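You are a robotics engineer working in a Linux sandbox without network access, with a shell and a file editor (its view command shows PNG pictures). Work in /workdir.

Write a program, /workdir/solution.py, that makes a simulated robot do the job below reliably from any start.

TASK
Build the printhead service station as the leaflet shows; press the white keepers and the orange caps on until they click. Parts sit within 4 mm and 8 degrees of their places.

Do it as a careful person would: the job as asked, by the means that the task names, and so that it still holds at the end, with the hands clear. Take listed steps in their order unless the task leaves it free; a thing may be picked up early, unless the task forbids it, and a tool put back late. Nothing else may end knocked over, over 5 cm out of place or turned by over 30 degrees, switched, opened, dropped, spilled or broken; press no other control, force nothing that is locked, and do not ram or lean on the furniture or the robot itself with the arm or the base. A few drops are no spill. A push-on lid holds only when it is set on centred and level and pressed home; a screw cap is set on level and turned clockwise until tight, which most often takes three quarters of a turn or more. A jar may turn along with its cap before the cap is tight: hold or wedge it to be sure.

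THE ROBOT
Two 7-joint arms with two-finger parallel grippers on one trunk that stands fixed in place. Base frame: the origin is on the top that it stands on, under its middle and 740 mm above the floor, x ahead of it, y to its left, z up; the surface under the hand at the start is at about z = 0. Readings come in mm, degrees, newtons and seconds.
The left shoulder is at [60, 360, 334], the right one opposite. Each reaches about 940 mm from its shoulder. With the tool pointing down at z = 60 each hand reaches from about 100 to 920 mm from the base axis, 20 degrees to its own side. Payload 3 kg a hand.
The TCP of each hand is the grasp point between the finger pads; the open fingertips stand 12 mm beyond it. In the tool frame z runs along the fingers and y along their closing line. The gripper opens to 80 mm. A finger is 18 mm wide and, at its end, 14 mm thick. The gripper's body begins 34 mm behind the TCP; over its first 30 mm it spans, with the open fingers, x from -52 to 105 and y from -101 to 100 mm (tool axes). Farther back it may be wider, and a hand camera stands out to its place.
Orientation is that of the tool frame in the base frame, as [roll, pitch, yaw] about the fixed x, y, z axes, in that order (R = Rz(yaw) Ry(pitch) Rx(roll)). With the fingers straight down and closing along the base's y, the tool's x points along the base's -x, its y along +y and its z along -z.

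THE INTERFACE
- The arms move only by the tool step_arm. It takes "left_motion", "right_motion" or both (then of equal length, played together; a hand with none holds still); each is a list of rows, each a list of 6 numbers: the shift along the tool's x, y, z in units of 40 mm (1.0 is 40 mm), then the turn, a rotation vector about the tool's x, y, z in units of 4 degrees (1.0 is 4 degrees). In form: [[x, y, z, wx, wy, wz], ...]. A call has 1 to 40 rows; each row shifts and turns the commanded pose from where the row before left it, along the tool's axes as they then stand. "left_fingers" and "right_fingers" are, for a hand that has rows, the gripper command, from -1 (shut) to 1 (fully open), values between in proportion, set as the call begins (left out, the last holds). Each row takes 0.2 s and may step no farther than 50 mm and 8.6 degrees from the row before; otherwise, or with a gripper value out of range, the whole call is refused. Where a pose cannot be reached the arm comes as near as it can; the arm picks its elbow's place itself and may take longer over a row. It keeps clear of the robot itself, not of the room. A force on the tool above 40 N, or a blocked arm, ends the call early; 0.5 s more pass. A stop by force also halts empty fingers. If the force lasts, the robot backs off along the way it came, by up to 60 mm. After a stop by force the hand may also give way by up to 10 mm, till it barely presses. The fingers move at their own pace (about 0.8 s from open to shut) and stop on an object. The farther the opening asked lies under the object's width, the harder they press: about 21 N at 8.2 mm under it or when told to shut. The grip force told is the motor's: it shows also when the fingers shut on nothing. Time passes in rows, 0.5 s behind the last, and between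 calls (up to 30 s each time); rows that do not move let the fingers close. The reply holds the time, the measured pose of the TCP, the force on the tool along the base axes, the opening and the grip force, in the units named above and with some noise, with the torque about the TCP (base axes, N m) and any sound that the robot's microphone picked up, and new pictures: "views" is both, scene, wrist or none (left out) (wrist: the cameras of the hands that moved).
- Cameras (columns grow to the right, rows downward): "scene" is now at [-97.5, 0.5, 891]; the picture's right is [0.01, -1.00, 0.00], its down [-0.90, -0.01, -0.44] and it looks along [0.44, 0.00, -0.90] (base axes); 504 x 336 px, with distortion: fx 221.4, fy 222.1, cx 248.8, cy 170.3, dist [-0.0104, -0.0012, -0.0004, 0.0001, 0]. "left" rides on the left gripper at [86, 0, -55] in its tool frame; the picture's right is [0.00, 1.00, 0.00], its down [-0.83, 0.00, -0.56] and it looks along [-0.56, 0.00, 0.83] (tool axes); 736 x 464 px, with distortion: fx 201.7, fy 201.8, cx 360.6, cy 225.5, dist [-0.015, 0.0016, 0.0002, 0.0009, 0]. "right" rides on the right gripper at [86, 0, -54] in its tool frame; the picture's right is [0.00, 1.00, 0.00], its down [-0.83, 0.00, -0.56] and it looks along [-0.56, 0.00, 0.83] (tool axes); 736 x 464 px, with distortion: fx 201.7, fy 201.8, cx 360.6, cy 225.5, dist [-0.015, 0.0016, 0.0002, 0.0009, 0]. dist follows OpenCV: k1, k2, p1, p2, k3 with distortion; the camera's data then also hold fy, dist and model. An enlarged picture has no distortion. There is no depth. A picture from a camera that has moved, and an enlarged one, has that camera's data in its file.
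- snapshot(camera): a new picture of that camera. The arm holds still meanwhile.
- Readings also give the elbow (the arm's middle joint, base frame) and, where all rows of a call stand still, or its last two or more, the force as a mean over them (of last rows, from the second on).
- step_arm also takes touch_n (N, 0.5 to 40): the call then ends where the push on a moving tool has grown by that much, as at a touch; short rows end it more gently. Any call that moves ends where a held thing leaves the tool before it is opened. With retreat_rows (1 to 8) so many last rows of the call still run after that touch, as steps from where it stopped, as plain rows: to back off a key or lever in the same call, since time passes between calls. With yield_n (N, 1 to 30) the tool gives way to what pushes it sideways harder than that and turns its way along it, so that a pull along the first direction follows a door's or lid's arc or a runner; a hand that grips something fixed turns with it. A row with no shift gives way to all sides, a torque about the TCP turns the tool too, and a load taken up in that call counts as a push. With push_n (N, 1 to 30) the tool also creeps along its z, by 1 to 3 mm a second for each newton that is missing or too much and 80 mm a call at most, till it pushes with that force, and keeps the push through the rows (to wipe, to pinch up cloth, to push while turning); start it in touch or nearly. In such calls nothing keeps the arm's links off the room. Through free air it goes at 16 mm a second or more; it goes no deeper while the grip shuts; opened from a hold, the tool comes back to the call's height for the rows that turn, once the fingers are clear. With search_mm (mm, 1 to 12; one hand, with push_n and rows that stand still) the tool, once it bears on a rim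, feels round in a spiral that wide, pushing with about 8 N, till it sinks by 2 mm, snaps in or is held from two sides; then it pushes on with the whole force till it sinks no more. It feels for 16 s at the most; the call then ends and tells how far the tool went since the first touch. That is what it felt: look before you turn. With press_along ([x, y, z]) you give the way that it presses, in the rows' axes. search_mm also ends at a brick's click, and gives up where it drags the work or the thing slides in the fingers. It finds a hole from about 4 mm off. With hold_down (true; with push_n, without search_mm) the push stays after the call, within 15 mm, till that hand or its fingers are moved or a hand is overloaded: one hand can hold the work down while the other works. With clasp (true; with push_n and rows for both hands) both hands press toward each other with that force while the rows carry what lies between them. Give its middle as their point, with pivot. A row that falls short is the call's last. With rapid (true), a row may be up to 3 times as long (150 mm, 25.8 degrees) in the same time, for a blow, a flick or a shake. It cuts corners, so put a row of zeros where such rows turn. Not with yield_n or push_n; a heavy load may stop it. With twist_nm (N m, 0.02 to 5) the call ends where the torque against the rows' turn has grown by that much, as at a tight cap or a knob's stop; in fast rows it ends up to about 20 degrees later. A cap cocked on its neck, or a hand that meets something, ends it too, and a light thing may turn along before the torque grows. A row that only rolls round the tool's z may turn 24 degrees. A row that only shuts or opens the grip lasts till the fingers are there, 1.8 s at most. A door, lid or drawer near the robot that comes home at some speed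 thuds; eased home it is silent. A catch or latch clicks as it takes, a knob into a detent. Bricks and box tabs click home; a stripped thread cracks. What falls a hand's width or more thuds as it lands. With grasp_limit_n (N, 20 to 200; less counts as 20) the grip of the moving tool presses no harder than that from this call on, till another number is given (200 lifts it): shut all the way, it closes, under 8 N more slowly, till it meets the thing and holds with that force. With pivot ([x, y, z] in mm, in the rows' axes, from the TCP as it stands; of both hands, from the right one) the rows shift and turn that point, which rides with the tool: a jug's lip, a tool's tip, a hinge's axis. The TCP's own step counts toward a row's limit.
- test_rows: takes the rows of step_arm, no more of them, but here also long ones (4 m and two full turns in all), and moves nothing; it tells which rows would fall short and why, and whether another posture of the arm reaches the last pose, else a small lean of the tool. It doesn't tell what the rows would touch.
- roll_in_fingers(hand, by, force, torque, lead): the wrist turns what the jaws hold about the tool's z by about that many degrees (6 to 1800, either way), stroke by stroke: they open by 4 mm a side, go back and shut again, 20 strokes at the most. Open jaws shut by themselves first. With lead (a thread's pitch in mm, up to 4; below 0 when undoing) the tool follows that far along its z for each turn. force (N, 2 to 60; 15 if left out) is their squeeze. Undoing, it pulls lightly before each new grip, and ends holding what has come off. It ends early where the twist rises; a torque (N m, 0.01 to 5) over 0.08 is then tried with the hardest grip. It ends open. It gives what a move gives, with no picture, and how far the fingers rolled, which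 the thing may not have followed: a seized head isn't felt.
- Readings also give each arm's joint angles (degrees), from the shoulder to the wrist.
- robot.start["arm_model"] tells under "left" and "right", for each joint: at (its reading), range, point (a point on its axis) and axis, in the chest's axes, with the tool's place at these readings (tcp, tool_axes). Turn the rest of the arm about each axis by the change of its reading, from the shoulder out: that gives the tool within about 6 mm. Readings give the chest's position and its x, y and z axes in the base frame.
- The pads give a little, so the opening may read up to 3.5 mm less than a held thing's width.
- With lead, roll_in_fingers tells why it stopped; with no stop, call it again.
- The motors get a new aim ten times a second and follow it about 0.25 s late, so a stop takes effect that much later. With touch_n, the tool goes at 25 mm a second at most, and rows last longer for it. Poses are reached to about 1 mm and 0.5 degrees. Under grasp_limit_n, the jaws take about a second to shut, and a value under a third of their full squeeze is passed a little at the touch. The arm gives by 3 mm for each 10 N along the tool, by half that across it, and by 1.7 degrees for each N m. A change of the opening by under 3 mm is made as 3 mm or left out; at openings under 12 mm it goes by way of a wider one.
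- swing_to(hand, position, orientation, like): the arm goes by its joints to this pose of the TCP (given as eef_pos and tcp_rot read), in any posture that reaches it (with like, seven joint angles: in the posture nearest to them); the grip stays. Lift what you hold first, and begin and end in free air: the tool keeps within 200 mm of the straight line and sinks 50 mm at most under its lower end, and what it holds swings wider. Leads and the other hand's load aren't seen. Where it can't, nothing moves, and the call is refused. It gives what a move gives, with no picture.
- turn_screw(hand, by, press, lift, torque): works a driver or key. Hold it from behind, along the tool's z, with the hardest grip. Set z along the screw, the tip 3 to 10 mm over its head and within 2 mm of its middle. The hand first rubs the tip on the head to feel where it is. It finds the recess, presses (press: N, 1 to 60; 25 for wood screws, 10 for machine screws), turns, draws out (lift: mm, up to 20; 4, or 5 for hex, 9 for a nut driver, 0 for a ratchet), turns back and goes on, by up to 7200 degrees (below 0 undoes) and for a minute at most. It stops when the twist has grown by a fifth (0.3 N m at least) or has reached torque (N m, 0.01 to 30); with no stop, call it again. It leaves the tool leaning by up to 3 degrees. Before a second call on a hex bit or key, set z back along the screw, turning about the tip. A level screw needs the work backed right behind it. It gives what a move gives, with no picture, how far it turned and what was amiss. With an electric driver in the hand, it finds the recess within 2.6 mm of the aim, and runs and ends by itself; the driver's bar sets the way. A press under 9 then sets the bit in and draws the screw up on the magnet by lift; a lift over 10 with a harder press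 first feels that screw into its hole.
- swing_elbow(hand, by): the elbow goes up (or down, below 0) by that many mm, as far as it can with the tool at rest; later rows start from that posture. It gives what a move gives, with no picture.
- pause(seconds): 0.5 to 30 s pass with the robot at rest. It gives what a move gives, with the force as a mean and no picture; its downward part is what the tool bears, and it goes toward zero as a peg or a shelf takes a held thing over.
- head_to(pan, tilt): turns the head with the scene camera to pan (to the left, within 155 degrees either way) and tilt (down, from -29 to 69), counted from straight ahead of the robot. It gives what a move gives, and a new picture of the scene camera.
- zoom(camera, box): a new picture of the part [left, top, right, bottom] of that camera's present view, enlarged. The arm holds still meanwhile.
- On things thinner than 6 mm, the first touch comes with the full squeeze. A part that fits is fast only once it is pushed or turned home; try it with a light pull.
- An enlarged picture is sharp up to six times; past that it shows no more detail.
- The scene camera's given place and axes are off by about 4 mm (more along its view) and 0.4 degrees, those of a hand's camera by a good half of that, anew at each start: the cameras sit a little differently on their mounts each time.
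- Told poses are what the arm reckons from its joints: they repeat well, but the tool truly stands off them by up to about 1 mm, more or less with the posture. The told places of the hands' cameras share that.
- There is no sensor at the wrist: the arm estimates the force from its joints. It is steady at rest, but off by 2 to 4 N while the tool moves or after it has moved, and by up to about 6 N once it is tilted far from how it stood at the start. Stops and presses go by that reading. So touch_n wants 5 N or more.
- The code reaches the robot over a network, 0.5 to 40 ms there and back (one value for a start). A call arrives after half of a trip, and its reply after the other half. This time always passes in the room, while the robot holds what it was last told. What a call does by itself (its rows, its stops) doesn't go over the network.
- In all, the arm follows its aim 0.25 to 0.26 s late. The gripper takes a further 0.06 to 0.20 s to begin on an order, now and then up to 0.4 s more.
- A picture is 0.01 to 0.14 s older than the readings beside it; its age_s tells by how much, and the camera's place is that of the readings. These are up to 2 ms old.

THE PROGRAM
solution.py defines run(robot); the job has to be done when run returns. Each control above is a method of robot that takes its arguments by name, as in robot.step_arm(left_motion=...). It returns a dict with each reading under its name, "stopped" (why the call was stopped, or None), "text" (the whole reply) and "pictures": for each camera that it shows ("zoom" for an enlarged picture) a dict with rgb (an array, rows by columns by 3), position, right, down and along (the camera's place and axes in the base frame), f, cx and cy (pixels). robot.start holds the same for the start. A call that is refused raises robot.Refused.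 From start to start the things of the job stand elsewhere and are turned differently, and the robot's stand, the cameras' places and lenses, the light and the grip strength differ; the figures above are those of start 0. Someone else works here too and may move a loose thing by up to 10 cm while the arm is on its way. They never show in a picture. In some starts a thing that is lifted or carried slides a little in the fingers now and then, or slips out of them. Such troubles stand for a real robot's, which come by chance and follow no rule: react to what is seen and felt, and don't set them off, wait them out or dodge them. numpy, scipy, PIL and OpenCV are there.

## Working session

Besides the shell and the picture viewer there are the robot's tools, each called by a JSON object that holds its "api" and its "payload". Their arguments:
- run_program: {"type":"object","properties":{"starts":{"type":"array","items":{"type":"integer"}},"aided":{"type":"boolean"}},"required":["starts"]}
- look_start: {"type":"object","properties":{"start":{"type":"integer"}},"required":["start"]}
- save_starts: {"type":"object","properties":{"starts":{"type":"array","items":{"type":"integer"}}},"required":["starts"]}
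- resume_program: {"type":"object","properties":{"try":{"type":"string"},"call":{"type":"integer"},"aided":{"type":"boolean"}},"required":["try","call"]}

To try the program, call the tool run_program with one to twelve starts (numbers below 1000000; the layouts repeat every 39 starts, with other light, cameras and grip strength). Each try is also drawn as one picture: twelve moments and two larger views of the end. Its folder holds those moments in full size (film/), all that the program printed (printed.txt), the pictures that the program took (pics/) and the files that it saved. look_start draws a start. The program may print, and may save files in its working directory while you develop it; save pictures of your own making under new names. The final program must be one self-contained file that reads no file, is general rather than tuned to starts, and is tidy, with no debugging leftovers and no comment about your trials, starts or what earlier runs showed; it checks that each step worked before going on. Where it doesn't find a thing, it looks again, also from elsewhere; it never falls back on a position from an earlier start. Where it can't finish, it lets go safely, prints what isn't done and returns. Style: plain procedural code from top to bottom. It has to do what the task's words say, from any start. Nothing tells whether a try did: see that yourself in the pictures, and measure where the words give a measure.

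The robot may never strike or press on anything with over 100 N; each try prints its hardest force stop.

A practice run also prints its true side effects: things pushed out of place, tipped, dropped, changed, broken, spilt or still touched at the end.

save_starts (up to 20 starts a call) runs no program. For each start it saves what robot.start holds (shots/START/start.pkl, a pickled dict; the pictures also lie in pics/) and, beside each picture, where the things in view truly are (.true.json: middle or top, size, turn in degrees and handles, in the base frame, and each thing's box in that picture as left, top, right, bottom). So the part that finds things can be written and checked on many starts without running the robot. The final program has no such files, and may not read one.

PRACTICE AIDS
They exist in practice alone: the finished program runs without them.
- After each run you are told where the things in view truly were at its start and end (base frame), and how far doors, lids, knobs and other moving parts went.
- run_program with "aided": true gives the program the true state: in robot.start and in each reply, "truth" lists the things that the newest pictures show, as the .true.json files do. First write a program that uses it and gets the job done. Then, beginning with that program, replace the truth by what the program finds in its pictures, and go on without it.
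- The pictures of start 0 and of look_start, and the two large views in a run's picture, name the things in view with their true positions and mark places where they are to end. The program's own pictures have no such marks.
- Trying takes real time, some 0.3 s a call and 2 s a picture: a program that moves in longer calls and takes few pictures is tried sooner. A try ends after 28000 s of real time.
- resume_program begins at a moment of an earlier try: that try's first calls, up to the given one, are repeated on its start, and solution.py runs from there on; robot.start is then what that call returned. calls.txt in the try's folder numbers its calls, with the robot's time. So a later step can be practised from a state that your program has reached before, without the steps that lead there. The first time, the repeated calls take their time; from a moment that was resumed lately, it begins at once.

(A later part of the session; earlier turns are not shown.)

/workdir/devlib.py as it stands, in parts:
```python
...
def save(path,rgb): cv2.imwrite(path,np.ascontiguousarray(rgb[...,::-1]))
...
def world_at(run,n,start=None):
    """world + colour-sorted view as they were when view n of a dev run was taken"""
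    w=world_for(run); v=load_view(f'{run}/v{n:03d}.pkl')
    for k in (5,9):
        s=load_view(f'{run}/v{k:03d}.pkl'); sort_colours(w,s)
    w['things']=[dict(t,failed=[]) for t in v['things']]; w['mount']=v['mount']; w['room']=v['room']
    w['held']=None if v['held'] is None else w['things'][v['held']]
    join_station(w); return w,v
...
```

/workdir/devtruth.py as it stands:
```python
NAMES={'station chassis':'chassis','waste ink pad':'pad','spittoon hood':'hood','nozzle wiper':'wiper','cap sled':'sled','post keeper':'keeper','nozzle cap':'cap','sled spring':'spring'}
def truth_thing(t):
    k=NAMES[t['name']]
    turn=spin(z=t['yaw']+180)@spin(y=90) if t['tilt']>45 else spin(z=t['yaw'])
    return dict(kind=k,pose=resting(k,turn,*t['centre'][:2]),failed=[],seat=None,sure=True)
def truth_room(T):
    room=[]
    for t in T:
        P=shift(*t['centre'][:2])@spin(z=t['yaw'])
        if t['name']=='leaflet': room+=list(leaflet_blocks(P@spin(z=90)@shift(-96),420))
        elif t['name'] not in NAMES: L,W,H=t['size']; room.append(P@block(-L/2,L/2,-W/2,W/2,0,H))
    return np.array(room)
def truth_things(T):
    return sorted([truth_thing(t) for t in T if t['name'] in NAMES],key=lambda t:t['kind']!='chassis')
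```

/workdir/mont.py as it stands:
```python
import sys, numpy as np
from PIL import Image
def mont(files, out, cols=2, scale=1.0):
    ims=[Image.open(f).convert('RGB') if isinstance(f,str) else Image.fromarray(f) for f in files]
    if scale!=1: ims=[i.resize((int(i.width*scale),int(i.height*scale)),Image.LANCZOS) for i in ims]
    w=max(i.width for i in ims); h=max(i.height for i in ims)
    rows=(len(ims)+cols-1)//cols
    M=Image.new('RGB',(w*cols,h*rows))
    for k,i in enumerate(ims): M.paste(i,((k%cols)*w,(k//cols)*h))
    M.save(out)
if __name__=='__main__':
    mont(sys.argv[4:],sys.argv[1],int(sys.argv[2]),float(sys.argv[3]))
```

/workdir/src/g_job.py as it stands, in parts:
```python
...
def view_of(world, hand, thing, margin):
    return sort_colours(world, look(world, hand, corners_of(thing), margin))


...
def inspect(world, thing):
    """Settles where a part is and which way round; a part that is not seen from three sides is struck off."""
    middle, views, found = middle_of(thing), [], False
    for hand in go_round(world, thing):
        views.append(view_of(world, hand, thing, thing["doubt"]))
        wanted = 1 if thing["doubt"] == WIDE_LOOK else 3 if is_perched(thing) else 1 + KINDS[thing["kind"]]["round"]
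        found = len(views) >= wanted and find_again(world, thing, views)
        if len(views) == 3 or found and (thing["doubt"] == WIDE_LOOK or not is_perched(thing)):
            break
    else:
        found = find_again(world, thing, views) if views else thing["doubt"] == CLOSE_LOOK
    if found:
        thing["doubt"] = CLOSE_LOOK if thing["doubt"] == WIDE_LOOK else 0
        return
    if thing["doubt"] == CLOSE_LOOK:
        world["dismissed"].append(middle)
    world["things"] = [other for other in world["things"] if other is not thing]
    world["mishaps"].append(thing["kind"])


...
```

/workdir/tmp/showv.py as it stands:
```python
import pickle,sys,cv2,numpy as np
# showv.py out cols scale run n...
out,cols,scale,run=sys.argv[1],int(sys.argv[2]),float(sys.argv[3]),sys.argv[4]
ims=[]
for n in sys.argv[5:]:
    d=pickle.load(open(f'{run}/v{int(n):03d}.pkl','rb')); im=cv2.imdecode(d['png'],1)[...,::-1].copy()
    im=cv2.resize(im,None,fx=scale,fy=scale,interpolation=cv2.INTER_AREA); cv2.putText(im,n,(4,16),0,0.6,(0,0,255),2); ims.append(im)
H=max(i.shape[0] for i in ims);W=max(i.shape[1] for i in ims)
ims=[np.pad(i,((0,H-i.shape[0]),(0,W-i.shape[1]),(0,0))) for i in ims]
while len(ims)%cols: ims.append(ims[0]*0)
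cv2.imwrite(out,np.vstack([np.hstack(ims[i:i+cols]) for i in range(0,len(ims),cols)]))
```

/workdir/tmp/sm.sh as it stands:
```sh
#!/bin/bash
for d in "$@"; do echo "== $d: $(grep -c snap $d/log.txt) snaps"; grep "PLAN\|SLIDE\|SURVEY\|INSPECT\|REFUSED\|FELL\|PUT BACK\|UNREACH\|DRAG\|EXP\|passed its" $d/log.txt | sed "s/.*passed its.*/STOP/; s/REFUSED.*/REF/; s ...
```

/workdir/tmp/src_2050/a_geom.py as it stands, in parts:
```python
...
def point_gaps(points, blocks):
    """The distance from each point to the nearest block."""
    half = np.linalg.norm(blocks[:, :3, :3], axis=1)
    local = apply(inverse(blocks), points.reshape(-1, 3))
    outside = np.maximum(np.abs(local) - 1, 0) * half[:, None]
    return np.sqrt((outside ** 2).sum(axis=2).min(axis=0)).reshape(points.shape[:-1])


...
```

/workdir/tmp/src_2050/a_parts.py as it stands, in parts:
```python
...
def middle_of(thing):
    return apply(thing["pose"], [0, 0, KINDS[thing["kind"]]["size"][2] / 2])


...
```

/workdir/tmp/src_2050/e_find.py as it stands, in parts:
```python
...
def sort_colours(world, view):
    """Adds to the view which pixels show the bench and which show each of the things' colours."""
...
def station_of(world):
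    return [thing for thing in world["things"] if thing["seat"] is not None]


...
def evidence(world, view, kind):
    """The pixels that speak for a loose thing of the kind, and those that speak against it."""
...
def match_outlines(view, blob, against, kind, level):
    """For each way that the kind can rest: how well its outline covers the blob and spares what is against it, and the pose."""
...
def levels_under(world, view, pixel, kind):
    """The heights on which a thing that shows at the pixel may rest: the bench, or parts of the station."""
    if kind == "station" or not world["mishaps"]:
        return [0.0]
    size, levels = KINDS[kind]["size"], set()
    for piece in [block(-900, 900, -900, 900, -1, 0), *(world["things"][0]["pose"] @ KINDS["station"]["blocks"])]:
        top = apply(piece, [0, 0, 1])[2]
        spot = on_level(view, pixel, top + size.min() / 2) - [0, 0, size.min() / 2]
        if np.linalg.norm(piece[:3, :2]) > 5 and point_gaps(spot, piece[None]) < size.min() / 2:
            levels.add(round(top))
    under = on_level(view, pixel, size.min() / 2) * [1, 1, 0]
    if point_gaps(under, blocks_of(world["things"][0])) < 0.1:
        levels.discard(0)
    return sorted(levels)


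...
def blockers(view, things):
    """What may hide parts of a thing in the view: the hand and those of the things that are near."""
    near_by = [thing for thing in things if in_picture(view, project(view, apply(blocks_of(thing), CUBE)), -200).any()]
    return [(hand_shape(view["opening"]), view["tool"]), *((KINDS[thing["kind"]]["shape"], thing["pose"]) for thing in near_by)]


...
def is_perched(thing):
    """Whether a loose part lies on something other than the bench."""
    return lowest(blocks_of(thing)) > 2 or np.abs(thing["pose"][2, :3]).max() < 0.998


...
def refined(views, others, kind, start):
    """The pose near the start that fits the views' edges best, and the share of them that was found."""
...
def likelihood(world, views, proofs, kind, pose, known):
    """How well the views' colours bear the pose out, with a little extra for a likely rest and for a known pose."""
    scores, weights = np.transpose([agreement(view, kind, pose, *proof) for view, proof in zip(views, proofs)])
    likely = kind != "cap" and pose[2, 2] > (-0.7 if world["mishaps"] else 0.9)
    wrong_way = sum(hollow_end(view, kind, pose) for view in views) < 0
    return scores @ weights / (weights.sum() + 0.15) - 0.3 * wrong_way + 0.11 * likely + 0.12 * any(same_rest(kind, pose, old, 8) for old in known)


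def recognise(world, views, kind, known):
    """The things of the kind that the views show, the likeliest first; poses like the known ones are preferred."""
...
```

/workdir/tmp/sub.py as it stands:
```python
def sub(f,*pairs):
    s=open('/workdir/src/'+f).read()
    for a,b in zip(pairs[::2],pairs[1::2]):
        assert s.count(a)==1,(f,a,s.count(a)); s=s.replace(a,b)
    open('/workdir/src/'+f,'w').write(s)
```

{"api": "run_program", "payload": {"starts": [20,41,44,46,47,16], "aided": true}}

```text
start 20: the program ran to its end; ended at 1315 s after 724 calls; force stops 0; side effects: none; picture: runs/036_start20/film.png
truly, at the start (base frame, mm): station chassis middle [199.0, -67.0, 21.0], turned -42.0 degrees; waste ink pad middle [272.0, 215.0, 14.0], turned 179.0 degrees; spittoon hood middle [441.0, 133.0, 17.0], turned 12.0 degrees; nozzle wiper middle [485.0, 324.0, 16.0], turned -143.0 degrees; nozzle wiper middle [238.0, 121.0, 16.0], turned -25.0 degrees; sled spring middle [356.0, -41.0, 10.0], turned 52.0 degrees; cap sled middle [404.0, -199.0, 6.0], turned -134.0 degrees; post keeper middle [307.0, -297.0, 7.0], turned 179.0 degrees; post keeper middle [430.0, -314.0, 7.0], turned 19.0 degrees; nozzle cap middle [453.0, -52.0, 7.0], turned -76.0 degrees; nozzle cap middle [247.0, -289.0, 7.0], turned -66.0 degrees; nozzle cap middle [303.0, -222.0, 7.0], turned 53.0 degrees; nozzle cap middle [202.0, -344.0, 7.0], turned 80.0 degrees; leaflet middle [601.0, -16.0, 133.0], turned -90.0 degrees; pack of surface wipes middle [601.0, 395.0, 27.0], turned -83.0 degrees
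truly, at the end (base frame, mm): station chassis middle [199.0, -65.0, 21.0], turned -42.0 degrees; waste ink pad middle [135.0, -8.0, 20.0], turned 138.0 degrees; spittoon hood middle [135.0, -7.0, 23.0], turned 138.0 degrees; nozzle wiper middle [162.0, -53.0, 22.0], turned 138.0 degrees; nozzle wiper middle [183.0, -29.0, 22.0], turned -42.0 degrees; cap sled middle [235.0, -97.0, 32.0], turned 138.0 degrees; post keeper middle [270.0, -129.0, 39.0], turned -103.0 degrees; post keeper middle [199.0, -65.0, 39.0], turned -46.0 degrees; nozzle cap middle [242.0, -104.0, 41.0], turned -42.0 degrees; nozzle cap middle [227.0, -91.0, 41.0], turned -42.0 degrees; nozzle cap middle [213.0, -78.0, 41.0], turned 138.0 degrees; nozzle cap middle [256.0, -117.0, 41.0], turned 138.0 degrees; pack of surface wipes middle [601.0, 395.0, 27.0], turned -83.0 degrees

start 41: the program ran to its end; ended at 902 s after 501 calls; force stops 0; side effects: none; picture: runs/036_start41/film.png
truly, at the start (base frame, mm): station chassis middle [277.0, 36.0, 21.0], turned -87.0 degrees; waste ink pad middle [136.0, -51.0, 14.0], turned -76.0 degrees; spittoon hood middle [340.0, 291.0, 17.0], turned -38.0 degrees; nozzle wiper middle [19.0, 215.0, 16.0], turned -58.0 degrees; nozzle wiper middle [395.0, 50.0, 16.0], turned -126.0 degrees; sled spring middle [300.0, -108.0, 10.0], turned -142.0 degrees; sled spring middle [184.0, 266.0, 10.0], turned -152.0 degrees; cap sled middle [374.0, -45.0, 6.0], turned 100.0 degrees; post keeper middle [61.0, -197.0, 7.0], turned 34.0 degrees; post keeper middle [384.0, 103.0, 7.0], turned -49.0 degrees; nozzle cap middle [223.0, -286.0, 7.0], turned 50.0 degrees; nozzle cap middle [267.0, -328.0, 7.0], turned 82.0 degrees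; nozzle cap middle [206.0, -222.0, 7.0], turned -130.0 degrees; nozzle cap middle [170.0, 37.0, 7.0], turned -89.0 degrees; leaflet middle [553.0, 48.0, 133.0], turned -91.0 degrees; pack of surface wipes middle [551.0, 445.0, 27.0], turned -83.0 degrees
truly, at the end (base frame, mm): station chassis middle [277.0, 37.0, 21.0], turned -87.0 degrees; waste ink pad middle [271.0, 122.0, 20.0], turned -87.0 degrees; spittoon hood middle [272.0, 123.0, 23.0], turned -87.0 degrees; nozzle wiper middle [291.0, 73.0, 22.0], turned -87.0 degrees; nozzle wiper middle [259.0, 72.0, 22.0], turned -87.0 degrees; sled spring middle [276.0, 37.0, 16.0], turned -116.0 degrees; cap sled middle [280.0, -11.0, 32.0], turned 93.0 degrees; post keeper middle [283.0, -59.0, 39.0], turned -120.0 degrees; post keeper middle [277.0, 37.0, 39.0], turned 14.0 degrees; nozzle cap middle [278.0, 17.0, 41.0], turned -87.0 degrees; nozzle cap middle [280.0, -21.0, 41.0], turned -87.0 degrees; nozzle cap middle [279.0, -2.0, 41.0], turned -87.0 degrees; nozzle cap middle [282.0, -40.0, 41.0], turned -87.0 degrees; pack of surface wipes middle [551.0, 445.0, 27.0], turned -83.0 degrees

start 44: the program ran to its end; ended at 951 s after 525 calls; force stops 0; side effects: none; picture: runs/036_start44/film.png
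truly, at the start (base frame, mm): station chassis middle [288.0, 15.0, 21.0], turned -92.0 degrees; waste ink pad middle [306.0, 249.0, 14.0], turned 83.0 degrees; spittoon hood middle [396.0, 197.0, 17.0], turned -55.0 degrees; nozzle wiper middle [171.0, -126.0, 16.0], turned 1.0 degrees; nozzle wiper middle [372.0, -117.0, 16.0], turned -9.0 degrees; sled spring middle [430.0, 70.0, 10.0], turned 94.0 degrees; sled spring middle [190.0, 18.0, 10.0], turned 162.0 degrees; cap sled middle [302.0, -303.0, 6.0], turned -21.0 degrees; post keeper middle [449.0, 34.0, 7.0], turned 114.0 degrees; post keeper middle [122.0, -80.0, 7.0], turned -84.0 degrees; nozzle cap middle [370.0, -172.0, 7.0], turned -106.0 degrees; nozzle cap middle [176.0, -66.0, 7.0], turned 9.0 degrees; nozzle cap middle [529.0, -278.0, 7.0], turned 132.0 degrees; nozzle cap middle [353.0, -447.0, 7.0], turned 101.0 degrees; leaflet middle [610.0, -25.0, 133.0], turned -90.0 degrees; pack of surface wipes middle [601.0, 395.0, 27.0], turned -83.0 degrees
truly, at the end (base frame, mm): station chassis middle [288.0, 18.0, 21.0], turned -92.0 degrees; waste ink pad middle [291.0, 104.0, 20.0], turned 88.0 degrees; spittoon hood middle [292.0, 104.0, 23.0], turned 88.0 degrees; nozzle wiper middle [274.0, 55.0, 22.0], turned 88.0 degrees; nozzle wiper middle [306.0, 53.0, 22.0], turned 88.0 degrees; sled spring middle [289.0, 17.0, 16.0], turned 69.0 degrees; cap sled middle [286.0, -30.0, 32.0], turned -92.0 degrees; post keeper middle [288.0, 18.0, 39.0], turned 130.0 degrees; post keeper middle [284.0, -78.0, 39.0], turned -131.0 degrees; nozzle cap middle [285.0, -59.0, 41.0], turned -93.0 degrees; nozzle cap middle [286.0, -40.0, 41.0], turned -92.0 degrees; nozzle cap middle [287.0, -2.0,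 41.0], turned -93.0 degrees; nozzle cap middle [287.0, -21.0, 41.0], turned 87.0 degrees; pack of surface wipes middle [601.0, 395.0, 27.0], turned -83.0 degrees; mug middle [601.0, 785.0, 48.0], turned -125.0 degrees

start 46: the program ran to its end; ended at 1251 s after 643 calls; force stops 0; side effects: none; picture: runs/036_start46/film.png
truly, at the start (base frame, mm): station chassis middle [184.0, -63.0, 21.0], turned -164.0 degrees; waste ink pad middle [168.0, 73.0, 14.0], turned -80.0 degrees; spittoon hood middle [381.0, -20.0, 17.0], turned 2.0 degrees; nozzle wiper middle [182.0, 222.0, 16.0], turned -78.0 degrees; nozzle wiper middle [474.0, -6.0, 16.0], turned -108.0 degrees; sled spring middle [331.0, -211.0, 10.0], turned 127.0 degrees; cap sled middle [341.0, 123.0, 6.0], turned -78.0 degrees; post keeper middle [454.0, -76.0, 7.0], turned -54.0 degrees; post keeper middle [331.0, -97.0, 7.0], turned 94.0 degrees; nozzle cap middle [160.0, -257.0, 7.0], turned 77.0 degrees; nozzle cap middle [278.0, -229.0, 7.0], turned 112.0 degrees; nozzle cap middle [279.0, -178.0, 7.0], turned -52.0 degrees; nozzle cap middle [252.0, -480.0, 7.0], turned -135.0 degrees; pack of surface wipes middle [601.0, 295.0, 27.0], turned -83.0 degrees; leaflet middle [610.0, -125.0, 133.0], turned -90.0 degrees
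truly, at the end (base frame, mm): station chassis middle [185.0, -62.0, 21.0], turned -165.0 degrees; waste ink pad middle [268.0, -40.0, 20.0], turned -165.0 degrees; spittoon hood middle [268.0, -40.0, 23.0], turned 15.0 degrees; nozzle wiper middle [224.0, -68.0, 22.0], turned -165.0 degrees; nozzle wiper middle [215.0, -37.0, 22.0], turned -165.0 degrees; cap sled middle [139.0, -75.0, 32.0], turned -165.0 degrees; post keeper middle [185.0, -62.0, 39.0], turned -168.0 degrees; post keeper middle [92.0, -88.0, 39.0], turned -17.0 degrees; nozzle cap middle [129.0, -78.0, 41.0], turned 15.0 degrees; nozzle cap middle [148.0, -73.0, 41.0], turned -165.0 degrees; nozzle cap middle [111.0, -83.0, 41.0], turned 15.0 degrees; nozzle cap middle [166.0, -68.0, 41.0], turned 16.0 degrees; mug middle [601.0, 685.0, 48.0], turned -125.0 degrees; pack of surface wipes middle [601.0, 295.0, 27.0], turned -83.0 degrees

start 47: the program ran to its end; ended at 1053 s after 550 calls; force stops 0; side effects: none; picture: runs/036_start47/film.png
truly, at the start (base frame, mm): station chassis middle [259.0, 121.0, 21.0], turned 44.0 degrees; waste ink pad middle [228.0, 354.0, 14.0], turned 68.0 degrees; spittoon hood middle [383.0, 294.0, 17.0], turned -91.0 degrees; nozzle wiper middle [445.0, 197.0, 16.0], turned -157.0 degrees; nozzle wiper middle [431.0, 151.0, 16.0], turned -156.0 degrees; sled spring middle [222.0, 287.0, 10.0], turned -30.0 degrees; sled spring middle [261.0, -20.0, 10.0], turned -148.0 degrees; cap sled middle [436.0, -43.0, 6.0], turned -113.0 degrees; post keeper middle [229.0, -187.0, 7.0], turned -46.0 degrees; post keeper middle [187.0, -236.0, 7.0], turned -114.0 degrees; nozzle cap middle [303.0, -96.0, 7.0], turned -35.0 degrees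; nozzle cap middle [297.0, -275.0, 7.0], turned 25.0 degrees; nozzle cap middle [386.0, -223.0, 7.0], turned -22.0 degrees; nozzle cap middle [224.0, -58.0, 7.0], turned 83.0 degrees; pack of surface wipes middle [601.0, 495.0, 27.0], turned -83.0 degrees; leaflet middle [599.0, -11.0, 133.0], turned -93.0 degrees
truly, at the end (base frame, mm): station chassis middle [261.0, 120.0, 21.0], turned 44.0 degrees; waste ink pad middle [199.0, 61.0, 20.0], turned 44.0 degrees; spittoon hood middle [199.0, 60.0, 23.0], turned -136.0 degrees; nozzle wiper middle [224.0, 107.0, 22.0], turned -136.0 degrees; nozzle wiper middle [246.0, 84.0, 22.0], turned -137.0 degrees; sled spring middle [330.0, 188.0, 16.0], turned -171.0 degrees; cap sled middle [295.0, 153.0, 32.0], turned 44.0 degrees; post keeper middle [330.0, 186.0, 39.0], turned -141.0 degrees; post keeper middle [261.0, 120.0, 40.0], turned -105.0 degrees; nozzle cap middle [316.0, 173.0, 41.0], turned -136.0 degrees; nozzle cap middle [302.0, 160.0, 41.0], turned -136.0 degrees; nozzle cap middle [289.0, 147.0, 41.0], turned 44.0 degrees; nozzle cap middle [275.0, 134.0, 41.0], turned 44.0 degrees; pack of surface wipes middle [601.0, 495.0, 27.0], turned -83.0 degrees; sticky notes middle [601.0, -765.0, 5.0], turned -102.0 degrees

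start 16: the program ran to its end; ended at 768 s after 467 calls; force stops 0; side effects: none; picture: runs/036_start16/film.png
truly, at the start (base frame, mm): station chassis middle [271.0, 28.0, 21.0], turned -90.0 degrees; waste ink pad middle [359.0, 147.0, 14.0], turned -21.0 degrees; spittoon hood middle [208.0, 380.0, 17.0], turned -129.0 degrees; nozzle wiper middle [370.0, 246.0, 16.0], turned -7.0 degrees; nozzle wiper middle [347.0, -51.0, 16.0], turned -15.0 degrees; sled spring middle [262.0, 304.0, 10.0], turned 91.0 degrees; sled spring middle [379.0, -24.0, 10.0], turned 100.0 degrees; cap sled middle [165.0, -149.0, 6.0], turned 113.0 degrees; post keeper middle [129.0, 27.0, 7.0], turned -53.0 degrees; post keeper middle [332.0, -258.0, 7.0], turned -135.0 degrees; nozzle cap middle [80.0, -218.0, 7.0], turned -133.0 degrees; nozzle cap middle [414.0, -117.0, 7.0], turned -29.0 degrees; nozzle cap middle [179.0, 5.0, 7.0], turned 165.0 degrees; nozzle cap middle [36.0, -178.0, 7.0], turned 21.0 degrees; leaflet middle [553.0, 13.0, 133.0], turned -89.0 degrees; pack of surface wipes middle [551.0, 445.0, 27.0], turned -83.0 degrees
truly, at the end (base frame, mm): station chassis middle [271.0, 31.0, 21.0], turned -91.0 degrees; waste ink pad middle [272.0, 117.0, 20.0], turned -91.0 degrees; spittoon hood middle [272.0, 118.0, 23.0], turned -91.0 degrees; nozzle wiper middle [288.0, 67.0, 22.0], turned -91.0 degrees; nozzle wiper middle [256.0, 68.0, 22.0], turned 89.0 degrees; cap sled middle [271.0, -17.0, 32.0], turned 89.0 degrees; post keeper middle [270.0, -65.0, 39.0], turned -122.0 degrees; post keeper middle [271.0, 31.0, 39.0], turned -68.0 degrees; nozzle cap middle [271.0, 12.0, 41.0], turned -91.0 degrees; nozzle cap middle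 [271.0, -26.0, 41.0], turned 89.0 degrees; nozzle cap middle [271.0, -7.0, 41.0], turned -91.0 degrees; nozzle cap middle [270.0, -45.0, 41.0], turned -91.0 degrees; pack of surface wipes middle [551.0, 445.0, 27.0], turned -83.0 degrees
```

```bash
cd /workdir; sed -i 's/\\|passed its" \$d/\\|DROPPED IN\\|by edges\\|passed its" $d/' tmp/sm.sh; N=120 tmp/sm.sh runs/036_start*; grep -h -A1 "SEAT?" runs/036_start*/log.txt | grep -v "^--" | paste - - | cut -c1-120
```

```text
== runs/036_start16: 6 snaps
SURVEY;pad R -1 52;hood R -1 49;  by edges [1.01 0.77 0.   0. ;spring R -1 12;spring R -1 12;wiper R -1 24;wiper R -1 12;sled L -1 36;FELL;Isled 110;Isled 30;sled L -1 36;keeper L -1 14;keeper L -1 14;Icap 30;cap L 1 28;cap L 0 28;cap L -1 28;Icap 30;cap L 1 28;cap L 0 28;cap L -1 28;FELL;Icap 110;Icap 30;cap L 0 28;cap L -1 28;Icap 30;cap L 0 28;cap L -1 28;Icap 30;cap L 1 18;cap L 0 28;cap L -1 28;
== runs/036_start20: 6 snaps
SURVEY;EXP moved pad [-16.87 -49.15  ;pad R -1 36;pad R -1 52;EXP moved chassis [  7.5  -29.;hood R -1 65;PUT BACK;SURVEY;hood L -1 65;spring L -1 12;spring L -1 12;EXP moved wiper [-17.48  52.01;wiper R -1 24;  by edges [ 0.15  0.14 -0.   ;Iwiper 110;wiper L -1 24;Iwiper 30;wiper R -1 12;EXP moved chassis [ 25.29 -19.;sled L -1 36;PUT BACK;SURVEY;sled L -1 36;keeper L -1 14;EXP drop keeper [-27.48  -3.07;FELL;Ikeeper 110;keeper L -1 14;SURVEY;Ikeeper 30;keeper L 1 14;REF;keeper L 0 14;keeper L -1 14;Icap 30;cap L 1 28;cap L 0 28;cap L -1 28;EXP drop cap [10.84 14.02  0. ;FELL;Icap 110;Icap 30;cap L 0 28;cap L -1 28;Icap 30;cap L 1 18;FELL;Icap 110;Icap 30;cap L 1 28;cap L 0 28;cap L -1 28;Icap 30;cap L 1 18;cap L 0 28;cap L -1 28;Icap 30;cap L 1 18;cap L 0 28;FELL;Icap 110;Icap 30;cap L 0 13;REF;REF;REF;REF;REF;cap L -1 28;
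== runs/036_start41: 6 snaps
SURVEY;pad L -1 52;EXP seatdrop pad [0.   0.01];FELL;DROPPED IN;hood R -1 65;EXP seatdrop hood [ 0.01 -0.01;FELL;DROPPED IN;spring R -1 12;EXP seatdrop spring [0.01 0.  ;FELL;DROPPED IN;spring R -1 12;wiper R -1 24;EXP seatdrop wiper [0.01 0.01];FELL;DROPPED IN;wiper R 0 24;wiper R -1 12;sled R -1 36;EXP seatdrop sled [ 0.   -0.01;FELL;DROPPED IN;keeper R -1 14;EXP seatdrop keeper [-0.    0.;FELL;Ikeeper 110;Ikeeper 30;keeper R -1 14;keeper L -1 14;Icap 30;cap L 1 28;cap L 0 28;cap L -1 28;EXP seatdrop cap [-0.01  0.  ];FELL;Icap 110;Icap 30;cap L -1 28;Icap 30;cap L 0 28;cap L -1 28;Icap 30;cap L 1 28;cap L 0 28;cap L -1 28;Icap 30;cap L 0 28;cap L -1 28;
== runs/036_start44: 6 snaps
SURVEY;pad R -1 36;EXP seatdrop pad [0.04 0.63];FELL;DROPPED IN;hood R -1 49;Ihood 110;Ihood 30;hood R -1 65;EXP seatdrop hood [-0.18 -0.59;FELL;DROPPED IN;spring R -1 12;EXP seatdrop spring [0.14 0.93;FELL;DROPPED IN;spring R -1 12;wiper L -1 24;EXP seatdrop wiper [ 0.15 -0.3;FELL;DROPPED IN;wiper L -1 12;sled L -1 36;EXP seatdrop sled [-0.57  0.72;FELL;DROPPED IN;keeper L -1 14;EXP seatdrop keeper [0.36 0.97;FELL;Ikeeper 110;Ikeeper 30;keeper R -1 14;keeper L -1 14;Icap 30;cap L 1 18;cap L 0 28;cap L -1 28;EXP seatdrop cap [0.34 0.25];FELL;Icap 110;Icap 30;cap L -1 28;Icap 30;cap R 0 28;cap R -1 28;Icap 30;cap L 1 28;cap L 0 28;cap L -1 28;Icap 30;cap L 1 28;cap L 0 28;cap L -1 28;
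== runs/036_start46: 6 snaps
SURVEY;pad R -1 36;EXP seatdrop pad [ 1.78 -1.86];PUT BACK;Ipad 110;Ipad 30;pad R -1 52;hood R -1 65;FELL;Ihood 110;Ihood 30;hood R -1 65;EXP seatdrop hood [-0.7   1.16;FELL;DROPPED IN;spring R -1 12;EXP seatdrop spring [-1.4  -0.;FELL;DROPPED IN;spring L -1 12;wiper L -1 12;EXP seatdrop wiper [3.55 1.42];FELL;DROPPED IN;wiper R -1 12;sled L -1 36;EXP seatdrop sled [ 0.06 -0.26;FELL;DROPPED IN;keeper L -1 14;EXP seatdrop keeper [-5.57  1.;FELL;Ikeeper 110;Ikeeper 30;keeper L 1 14;keeper L -1 14;FELL;Ikeeper 110;keeper L 0 14;keeper L -1 14;Ikeeper 30;keeper L 1 14;keeper L 0 14;keeper L -1 14;Icap 30;cap R 0 28;cap R -1 28;EXP seatdrop cap [3.03 2.68];FELL;Icap 110;Icap 30;cap L -1 28;Icap 30;cap L 0 28;cap L -1 28;Icap 30;cap L 1 28;FELL;Icap 110;Icap 30;cap L 0 13;cap L -1 28;Icap 30;cap L 1 28;cap L 0 28;cap L -1 28;
== runs/036_start47: 6 snaps
SURVEY;pad R -1 36;  by edges [-7.33 -0.39  0.   ;Ipad 110;Ipad 30;pad R -1 36;EXP seatdrop pad [-0.52  1.3 ];FELL;DROPPED IN;hood R -1 65;EXP seatdrop hood [ 1.07 -0.33;FELL;DROPPED IN;spring R -1 12;EXP seatdrop spring [-0.3  -0.;FELL;DROPPED IN;spring R -1 12;wiper R -1 24;EXP seatdrop wiper [-1.24  0.5;FELL;DROPPED IN;wiper R -1 12;sled R -1 36;EXP seatdrop sled [-0.34  0.82;FELL;DROPPED IN;keeper L -1 14;EXP seatdrop keeper [ 0.34 -0.;FELL;Ikeeper 110;Ikeeper 30;keeper L -1 14;SURVEY;Ikeeper 30;SURVEY;Ikeeper 30;keeper R -1 14;Icap 30;cap L 0 28;cap R -1 28;EXP seatdrop cap [-0.91 -1.14];FELL;Icap 110;Icap 30;cap R 0 28;cap R -1 28;Icap 30;cap L 0 28;cap R -1 28;Icap 30;cap L 1 28;cap L 0 28;cap R -1 28;Icap 30;cap L 0 28;cap R -1 28;
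    SEAT? sled 0.0	    seated [ 3.06 -0.88  0.37  0.37  1.77  3.34] 0.23
    SEAT? sled 0.0	    seated [ 3.02 -0.74  0.67  0.61 -1.51  0.06] 0.27
    SEAT? hood 0.92	    seated [-2.05 -2.47  0.28 -1.52 -1.42 -0.56] 0.3
    SEAT? hood 0.79	    seated [ 1.15  2.75 -0.49 -1.88  2.75  0.43] 0.21
    SEAT? sled 0.0	    seated [-1.27 -0.24  0.17  3.59  2.21  2.72] 0.27
    SEAT? sled 0.0	    seated [-3.56 -1.25 -0.09  1.19  0.17  0.  ] 0.26
    SEAT? pad 0.97	    seated [-0.15  0.1   0.75 -0.55 -0.46  0.24] 0.83
    SEAT? hood 1.0	    seated [ 0.41 -0.39  0.48 -0.06 -0.12 -0.72] 0.82
    SEAT? spring 1.0	    seated [ 0.23  0.95  0.26  1.99 -1.33  0.  ] 0.81
    SEAT? spring 1.0	    seated [ 2.53 -1.1   0.01  1.06  0.98 -0.  ] 0.38
    SEAT? spring 1.0	    seated [ 0.54  2.7   0.09  0.02  0.91 -0.  ] 0.27
    SEAT? wiper 0.51	    seated [-0.32  0.17  0.2   0.13  0.23  0.01] 0.82
    SEAT? wiper 0.0	    seated [ 0.69 -1.36  0.1   0.12  0.72  0.16] 0.37
    SEAT? wiper 0.02	    seated [-0.54 -1.09 -0.04  2.16  0.25 -0.  ] 0.51
    SEAT? sled 0.95	    seated [ 0.01  0.05 -0.15 -0.12 -0.21  0.07] 0.8
    SEAT? pad 0.97	    seated [-0.38  0.45  0.43  0.14 -0.13  0.07] 0.82
    SEAT? hood 1.0	    seated [ 0.54 -0.47  0.75  0.21 -0.16  0.11] 0.81
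    SEAT? spring 1.0	    seated [ 0.54  0.07  0.07  1.14 -0.14 -0.  ] 0.82
    SEAT? spring 1.0	    seated [-2.3   1.62 -0.03 -0.12 -0.03  0.  ] 0.22
    SEAT? spring 1.0	    seated [-1.16 -2.08  0.21  1.    0.26 -0.01] 0.17
    SEAT? wiper 0.48	    seated [-0.03  0.24  0.23 -0.04  0.13  0.34] 0.8
    SEAT? wiper 0.03	    seated [-2.15  0.95 -0.36 -0.27 -0.86  0.18] 0.37
    SEAT? wiper 0.0	    seated [ 0.33 -0.86  0.14  0.49  0.27  0.08] 0.32
    SEAT? sled 0.96	    seated [-0.41  0.08  0.21 -0.16  0.22 -0.08] 0.8
    SEAT? pad 0.0	    seated [ 3.98 -0.81 -0.88  0.61  0.14 -0.06] 0.52
    SEAT? pad 0.0	    seated [-2.93 -1.91 -0.68  1.06 -1.26  0.45] 0.41
    SEAT? hood 0.69	    seated [-2.55 -0.14 -0.87 -0.78 -2.45 -0.76] 0.23
    SEAT? hood 0.74	    seated [ 0.96 -2.38  0.03 -0.67  0.62  0.18] 0.23
    SEAT? hood 1.0	    seated [-0.16 -0.46  0.74  0.19 -0.03  0.69] 0.84
    SEAT? spring 1.0	    seated [ 1.21  0.36  0.03  1.18 -0.14  0.  ] 0.82
    SEAT? spring 1.0	    seated [-1.24 -2.3   0.21  1.21  0.65 -0.  ] 0.27
    SEAT? spring 1.0	    seated [-2.69  0.87  0.12  0.45  0.4  -0.01] 0.29
    SEAT? wiper 0.76	    seated [-0.05  0.05  0.22 -0.4  -0.35  0.17] 0.64
    SEAT? wiper 0.05	    seated [-0.25  3.05 -0.39 -1.78  0.24 -0.53] 0.38
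    SEAT? wiper 0.0	    seated [ 2.35  2.52 -0.6  -2.33  1.53  0.82] 0.45
    SEAT? sled 0.94	    seated [-0.31 -0.08  0.08 -0.12 -0.05 -0.32] 0.78
    SEAT? pad 0.93	    seated [ 0.07  0.26  0.48 -0.09  0.32  0.21] 0.76
    SEAT? hood 1.0	    seated [ 0.03 -0.72  0.94 -0.15 -0.38 -0.01] 0.81
    SEAT? spring 1.0	    seated [ 0.14 -0.84 -0.29 -1.31  0.5  -0.  ] 0.78
    SEAT? spring 1.0	    seated [-0.07  2.7   0.01  0.02  0.35  0.  ] 0.27
    SEAT? spring 1.0	    seated [2.51 0.8  0.09 0.69 1.57 0.  ] 0.39
    SEAT? wiper 0.52	    seated [-0.34 -0.18  0.23 -0.03  0.01 -0.99] 0.75
    SEAT? wiper 0.0	    seated [ 1.29  1.45  0.28 -1.35  1.68 -0.99] 0.42
    SEAT? wiper 0.05	    seated [ 0.67 -3.3  -0.77  1.16 -0.46 -0.63] 0.47
    SEAT? sled 0.96	    seated [-0.22 -0.03  0.37  0.05 -0.13 -0.12] 0.82
```

```bash
cd /workdir; awk '/EXP seatdrop keeper/{c++} c>=1' runs/036_start47/log.txt | grep  "seen keeper\|view\|PLAN\|INSP\|FELL\|took\|stopped\|SURV\|seated\|down\|snap" | cut -c1-170 | head -70; grep -B3 -A3 REFUSED runs/036_start20/log.txt | cut -c1-200
```

```text
    FELL
    INSPECT keeper 110
    view 45
      seen keeper [231.16 137.    12.7 ] [ 1.   -0.   -0.01] 1.29 0.68 | [(1.26, 0.67), (1.23, 0.5), (1.21, 0.56), (1.21, 0.55), (1.04, 0.37)]
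    INSPECT keeper 30
    view 46
    view 47
    view 48
      seen keeper [258.15 118.64  38.34] [-0.09 -0.04  0.99] 0.8 0.37 | [(0.61, 0.46), (0.59, 0.45), (0.55, 0.43), (0.51, 0.43), (0.47, 0.42)]
    PLAN keeper ('left', -1, 14)
    view 49
      seen keeper [ 228.16 -187.05    7.  ] [0. 0. 1.] 1.76 0.77 | [(1.76, 0.77), (1.22, 0.77), (0.97, 0.31), (0.77, 0.39)]
    took [ 0.65 -0.06 -0.54  0.07 -0.07 -0.11] 14.0 12.9
    view 50
    view 51
  849  454.3 step_ l {'touch_n': 7} [258.4, 119.4, 65.7] F [-0.3, 0.0, 2.0] w 12.9  heard: snap stopped in row 3 (left hand): the force on the tool changed by as much as 
    down [ 0.41  0.96 16.34 -0.02  0.03 -0.18]
    view 52
    seated [-0.31 -0.29  0.3  -0.7  -0.83 -0.  ] 0.41
    SURVEY
    view 53
    view 54
    view 55
    view 56
    view 57
    view 58
    view 59
    view 60
      seen keeper [259.04 122.91  53.13] [-0.    0.04  1.  ] 1.33 0.75 | [(1.19, 0.78), (1.06, 0.74), (0.98, 0.79), (0.83, 0.86), (0.81, 0.84)]
      seen keeper [259.66 119.04  53.  ] [-0.01 -0.02  1.  ] 1.33 0.68 | [(1.0, 0.75), (0.98, 0.73), (0.95, 0.67), (0.83, 0.76), (0.82, 0.73)]
      seen keeper [259.11 122.3   53.24] [-0.    0.01  1.  ] 1.33 0.71 | [(1.07, 0.72), (1.0, 0.76), (0.81, 0.86), (0.78, 0.81), (0.74, 0.81)]
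      seen keeper [259.58 118.64  52.29] [-0.01 -0.04  1.  ] 1.24 0.63 | [(1.04, 0.6), (0.97, 0.72), (0.96, 0.55), (0.93, 0.69), (0.91, 0.63)]
      seen keeper [ 649.6  -216.34    7.  ] [ 1. -0. -0.] 1.11 0.54 | [(1.06, 0.58), (1.0, 0.46), (0.95, 0.48)]
    INSPECT keeper 30
    view 61
    view 62
      seen keeper [ 676.55 -217.16    7.  ] [ 0. -0.  1.] 0.08 0.28 | [(-0.15, 0.23), (-0.17, 0.25), (-0.37, 0.26)]
      seen keeper [ 676.48 -216.98    7.  ] [-0. -0.  1.] 0.07 0.27 | [(-0.13, 0.23), (-0.18, 0.26), (-0.37, 0.26)]
    SURVEY
    view 63
    view 64
    view 65
    view 66
    view 67
    view 68
    view 69
    view 70
      seen keeper [259.53 122.58  53.11] [-0.01  0.04  1.  ] 1.31 0.7 | [(1.11, 0.58), (1.07, 0.71), (0.98, 0.75), (0.79, 0.85), (0.77, 0.83)]
      seen keeper [259.39 118.45  52.83] [-0.01 -0.03  1.  ] 1.34 0.7 | [(1.03, 0.78), (0.96, 0.71), (0.92, 0.62), (0.79, 0.7), (0.78, 0.7)]
      seen keeper [259.06 122.45  53.06] [-0.    0.02  1.  ] 1.35 0.74 | [(1.12, 0.75), (1.01, 0.79), (0.81, 0.86), (0.78, 0.82), (0.78, 0.85)]
      seen keeper [259.19 118.92  52.42] [-0.03 -0.03  1.  ] 1.33 0.69 | [(1.13, 0.62), (0.99, 0.74), (0.98, 0.62), (0.91, 0.67), (0.89, 0.62)]
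      seen keeper [ 650.02 -212.32    7.  ] [ 1. -0.  0.] 1.09 0.68 | [(1.06, 0.67), (1.02, 0.58), (1.01, 0.53)]
    INSPECT keeper 30
    view 71
    view 72
    view 73
      seen keeper [259.69 120.95  54.78] [-0.  0.  1.] 1.62 0.67 | [(1.62, 0.67), (1.62, 0.66), (1.62, 0.66), (1.33, 0.5), (1.12, 0.69)]
    PLAN keeper ('right', -1, 14)
    took [ 0.08 -0.1  -1.01  0.04  0.09 -0.01] 14.0 12.9
    view 74
    view 75
 1139  598.5 step_ r {'touch_n': 7} [329.1, 188.9, 51.9] F [-2.8, -2.7, 2.7] w 12.9  stopped in row 9 (right hand): the force on the tool changed by as much as was asked;
    down [ 0.63  0.11  1.61 -0.23  0.08  0.18]
 1144  600.4 step_ r {'touch_n': 16} [328.8, 188.8, 50.7] F [-1.9, -2.1, 1.1] w 12.9  heard: snap stopped in row 7 (right hand): the force on the tool changed by as much 
    view 76
    seated [ 0.4   0.01  0.87  0.35 -0.18  0.  ] 0.79
    INSPECT cap 30
    view 77
    PLAN cap ('left', 0, 28)
    view 78
 1206  661.1 step_ l {'left_fingers': -1.0} [55.6, -168.3, 13.3] F [1.2, -1.1, 1.6] w 13.4 
    took [ 0.74  0.17 -0.4   0.1   0.02  0.09] 14.0 13.4
 1210  662.6 step_ l  [55.6, -167.8, 78.3] F [1.2, -0.4, 1.1] w 13.4 
REFUSED swing_to it found no way there; nothing moved left [  55. -168.  129.] [ 21  45  70 127 -58  52  52] from [ 26  49  63 126 -64  49  55]
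 1216  665.7 swing l  [77.2, -146.5, 96.8] F [0.2, -0.3, 0.4] w 13.4 [ 23  40  62 131 -50  43   9]
 1219  667.5 swing l  [102.7, -126.3, 110.3] F [0.8, -1.1, -0.3] w 13.4 [ 18  32  62 135 -38  39 -36]
 1225  670.7 swing l  [288.0, -145.1, 202.9] F [1.3, -0.7, 0.5] w 13.4 [ 35   8  30 136 -18  24  39]
--
 2287 1259.9 step_ l {'left_fingers': -1.0} [339.0, 3.9, 29.1] F [1.0, 2.1, 1.1] w 12.2 
    took [0.24 0.43 0.15 0.   0.   0.19] 13.0 12.2
 2291 1261.7 step_ l  [307.8, 29.8, 94.1] F [0.9, 1.4, -0.1] w 12.2 
REFUSED swing_to it found no way there; nothing moved left [ 390. -100.  190.] [  48   10    7  133  -97   26 -133] from [  48   10    1  146 -149    9 -203]
REFUSED swing_to it found no way there; nothing moved left [421. -29. 132.] [  43   14    5  136  -77   27 -123] from [  48   10    1  146 -149    9 -203]
REFUSED swing_to it found no way there; nothing moved left [410. -21. 133.] [  50   13   -1  138  -97   27 -128] from [  48   10    1  146 -149    9 -203]
REFUSED swing_to it found no way there; nothing moved left [460. -37. 165.] [  39   14   10  132  -86   35 -127] from [  48   10    1  146 -149    9 -203]
REFUSED swing_to it found no way there; nothing moved left [431. -22. 139.] [  42   14    5  136  -94   27 -133] from [  48   10    1  146 -149    9 -203]
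 2312 1269.4 swing l  [382.8, -53.0, 134.2] F [1.1, 0.4, -0.5] w 12.2 [  53   13    1  138  -94   28 -136]
 2319 1272.4 swing l  [373.0, -53.0, 137.4] F [0.4, 0.6, 2.4] w 12.2 [ 58  16   1 128 -39  48 -69]
 2323 1274.2 swing l  [392.4, 12.5, 97.6] F [-1.1, -1.3, 4.5] w 12.2 [ 47  23   1 122  -8  60 -24]
```

```bash
cd /workdir; python3 tmp/showv.py tmp/a.png 2 0.8 runs/036_start47 45 46 47 48
```

```text
(no output)
```

View /workdir/tmp/a.png

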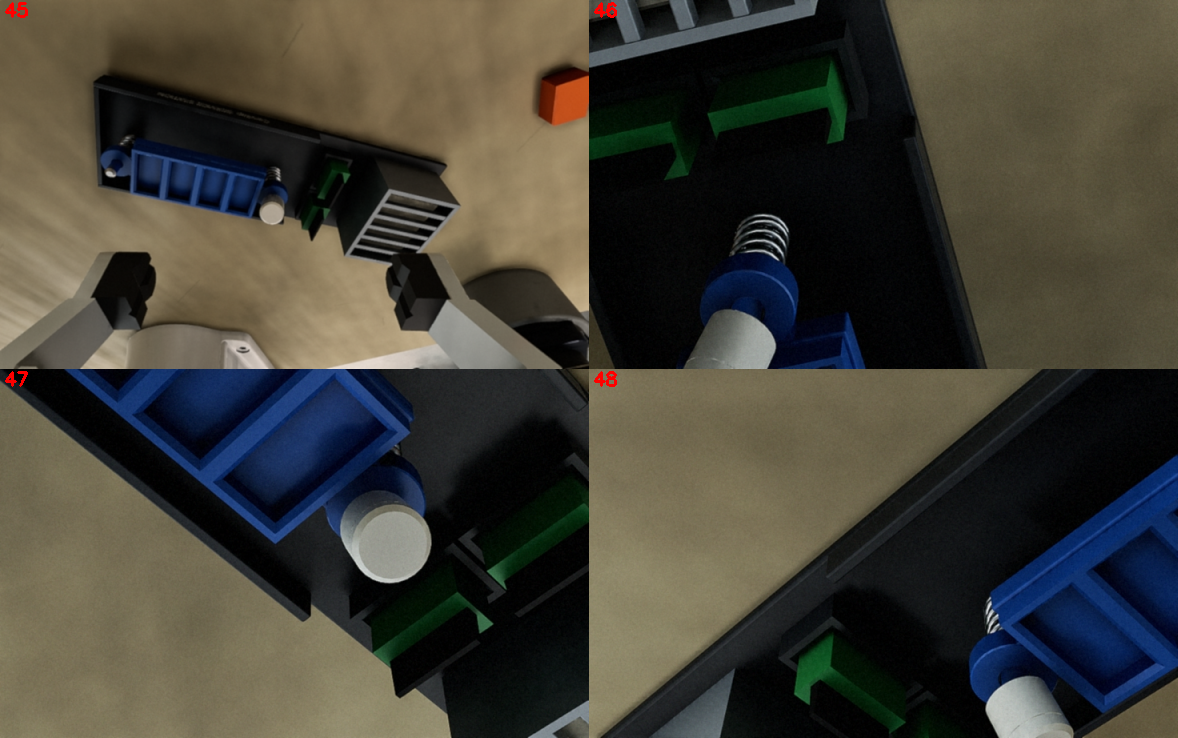

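```bash
cd /workdir; cat > tmp/e.py <<'E'
exec(open('tmp/sub.py').read())
sub('e_find.py','''        if np.linalg.norm(piece[:3, :2]) > 5 and point_gaps(spot, piece[None]) < size.min() / 2:''',
'''        if (kind == "keeper" or np.linalg.norm(piece[:3, :2]) > 5) and point_gaps(spot, piece[None]) < size.min() / 2:''')
sub('g_job.py','''        views.append(view_of(world, hand, thing, thing["doubt"]))''','''        views.append(view_of(world, hand, thing, thing["doubt"] + 18 * is_perched(thing)))''')
E
python3 tmp/e.py; cat > tmp/t.py <<'E'
exec(open('/workdir/devlib.py').read())
def note(*a): print(*a)
import re
for run in ('runs/036_start47','runs/036_start41','runs/036_start44','runs/036_start46','runs/036_start20'):
    L=open(run+'/log.txt').read().split('\n')
    for i,l in enumerate(L):
        if 'INSPECT keeper 110' in l:
            n=int(next(x for x in L[i:] if x.startswith('    view')).split()[1]); print(run,n)
            w,v=world_at(run,n); w['mishaps']=['keeper']; sort_colours(w,v)
            recognise(w,[v],'keeper',[])
            print('   truth',[(np.round(t['centre'])) for t in v['truth'] if 'keeper' in t['name']])
E
python3 tmp/t.py | cut -c1-170
```

```text
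runs/036_start47 45
  seen keeper [231.17 137.    12.69] [ 1.    0.   -0.01] 1.29 0.68 | [(1.26, 0.67), (1.23, 0.5), (1.22, 0.59), (1.21, 0.55), (1.21, 0.56)]
   truth [array([ 229., -187.,    7.]), array([261., 120.,  44.])]
runs/036_start41 43
  seen keeper [277.92  38.29  38.1 ] [-0.    0.04  1.  ] 1.42 0.8 | [(1.37, 0.75), (1.33, 0.67), (1.33, 0.67), (1.33, 0.71), (1.32, 0.66)]
   truth [array([  61., -197.,    7.]), array([277.,  36.,  40.])]
runs/036_start44 46
  seen keeper [121.01 -80.     7.  ] [-0.  0.  1.] 1.36 0.69 | [(1.25, 0.66), (1.16, 0.62), (0.89, 0.72)]
  seen keeper [286.1  19.   44.1] [ 0.01 -0.01  1.  ] 1.44 0.81 | [(1.43, 0.79), (1.39, 0.73), (1.37, 0.83), (1.35, 0.8), (1.31, 0.66)]
   truth [array([289.,  18.,  40.]), array([122., -80.,   7.])]
runs/036_start46 54
  seen keeper [176.65 -37.42  13.67] [1.   0.   0.02] 1.17 0.64 | [(0.94, 0.67), (0.86, 0.67), (0.57, 0.66)]
   truth [array([176., -37.,  15.]), array([331., -97.,   7.])]
runs/036_start46 59
  seen keeper [399.58   1.12   7.  ] [ 1.  0. -0.] 1.32 0.71 | [(1.27, 0.58), (1.26, 0.69), (0.78, 0.61)]
  seen keeper [323.28 -86.95   7.  ] [ 1. -0.  0.] 1.43 0.79 | [(1.36, 0.65), (1.07, 0.76), (0.93, 0.7)]
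  seen keeper [283.47   3.31  12.08] [ 1.    0.   -0.03] 0.68 0.35 | [(0.66, 0.17), (0.65, 0.24), (0.63, 0.21), (0.57, 0.23), (0.54, 0.33)]
  seen keeper [   1.85 -253.94    7.  ] [1. 0. 0.] 0.51 0.06 | [(0.49, 0.06), (0.31, 0.03), (0.21, 0.03)]
  seen keeper [321.58 158.76   7.  ] [1. 0. 0.] -0.48 0.22 | [(-0.51, 0.18), (-0.85, 0.24), (-0.89, 0.25)]
   truth [array([400.,   1.,   7.]), array([323., -87.,   7.])]
runs/036_start20 70
  seen keeper [  54.43 -166.79    7.  ] [-0. -0.  1.] 1.03 0.66 | [(0.98, 0.78), (0.89, 0.75), (0.56, 0.69)]
   truth [array([  54., -167.,    7.]), array([ 430., -314.,    7.])]
```

```bash
cd /workdir; cat > tmp/t.py <<'E'
exec(open('/workdir/devlib.py').read())
w,v=world_at('runs/036_start47',45); w['mishaps']=['keeper']; sort_colours(w,v)
mask,ag=evidence(w,v,'keeper')
count, blobs, stats, centres = cv2.connectedComponentsWithStats(mask.astype(np.uint8)); print(stats)
k=1+np.argmax(stats[1:,4]); print(levels_under(w,v,centres[k],'keeper'))
for lv in levels_under(w,v,centres[k],'keeper'):
    for s,p in match_outlines(v,blobs==k,ag,'keeper',lv):
        q,sh=refined([v],{id(v):blockers(v,station_of(w))},'keeper',p)
        print(lv,round(s,2),middle_of(dict(kind='keeper',pose=p)),p[2,:3],middle_of(dict(kind='keeper',pose=q)),round(sh,2),round(likelihood(w,[v],[(mask,ag)],'keeper',q,[]),2))
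im=v['rgb'].copy(); im2=im.copy(); im2[mask]=(255,0,0)
save('tmp/b.png',cv2.resize(np.hstack([im[180:320,260:420],im2[180:320,260:420]]),None,fx=3.5,fy=3.5))
E
python3 tmp/t.py
```

```text
[[     0      0    736    461 330399]
 [   160    242    151     33    234]
 [   325    259     30     23    310]
 [     0    305    109    126   5176]
 [    20    323      1      1      1]
 [    22    324      1      1      1]
 [   730    386      6      4     15]
 [   116    422     37     39    621]
 [   407    424    154     37   2539]]
[0]
0 0.1 [258.84 355.75   7.  ] [ 0.  0. -1.] [257.95 356.92   7.  ] 0.12 -2.2
0 0.1 [258.52 356.96   7.  ] [0. 0. 1.] [258.44 358.49   7.  ] 0.07 -2.27
0 0.11 [233.55 436.08   7.  ] [-1.  0.  0.] [234.22 434.26   7.  ] 0.21 -3.33
0 0.11 [232.97 435.03   7.  ] [1. 0. 0.] [234.25 432.84   7.  ] 0.26 -2.94
```

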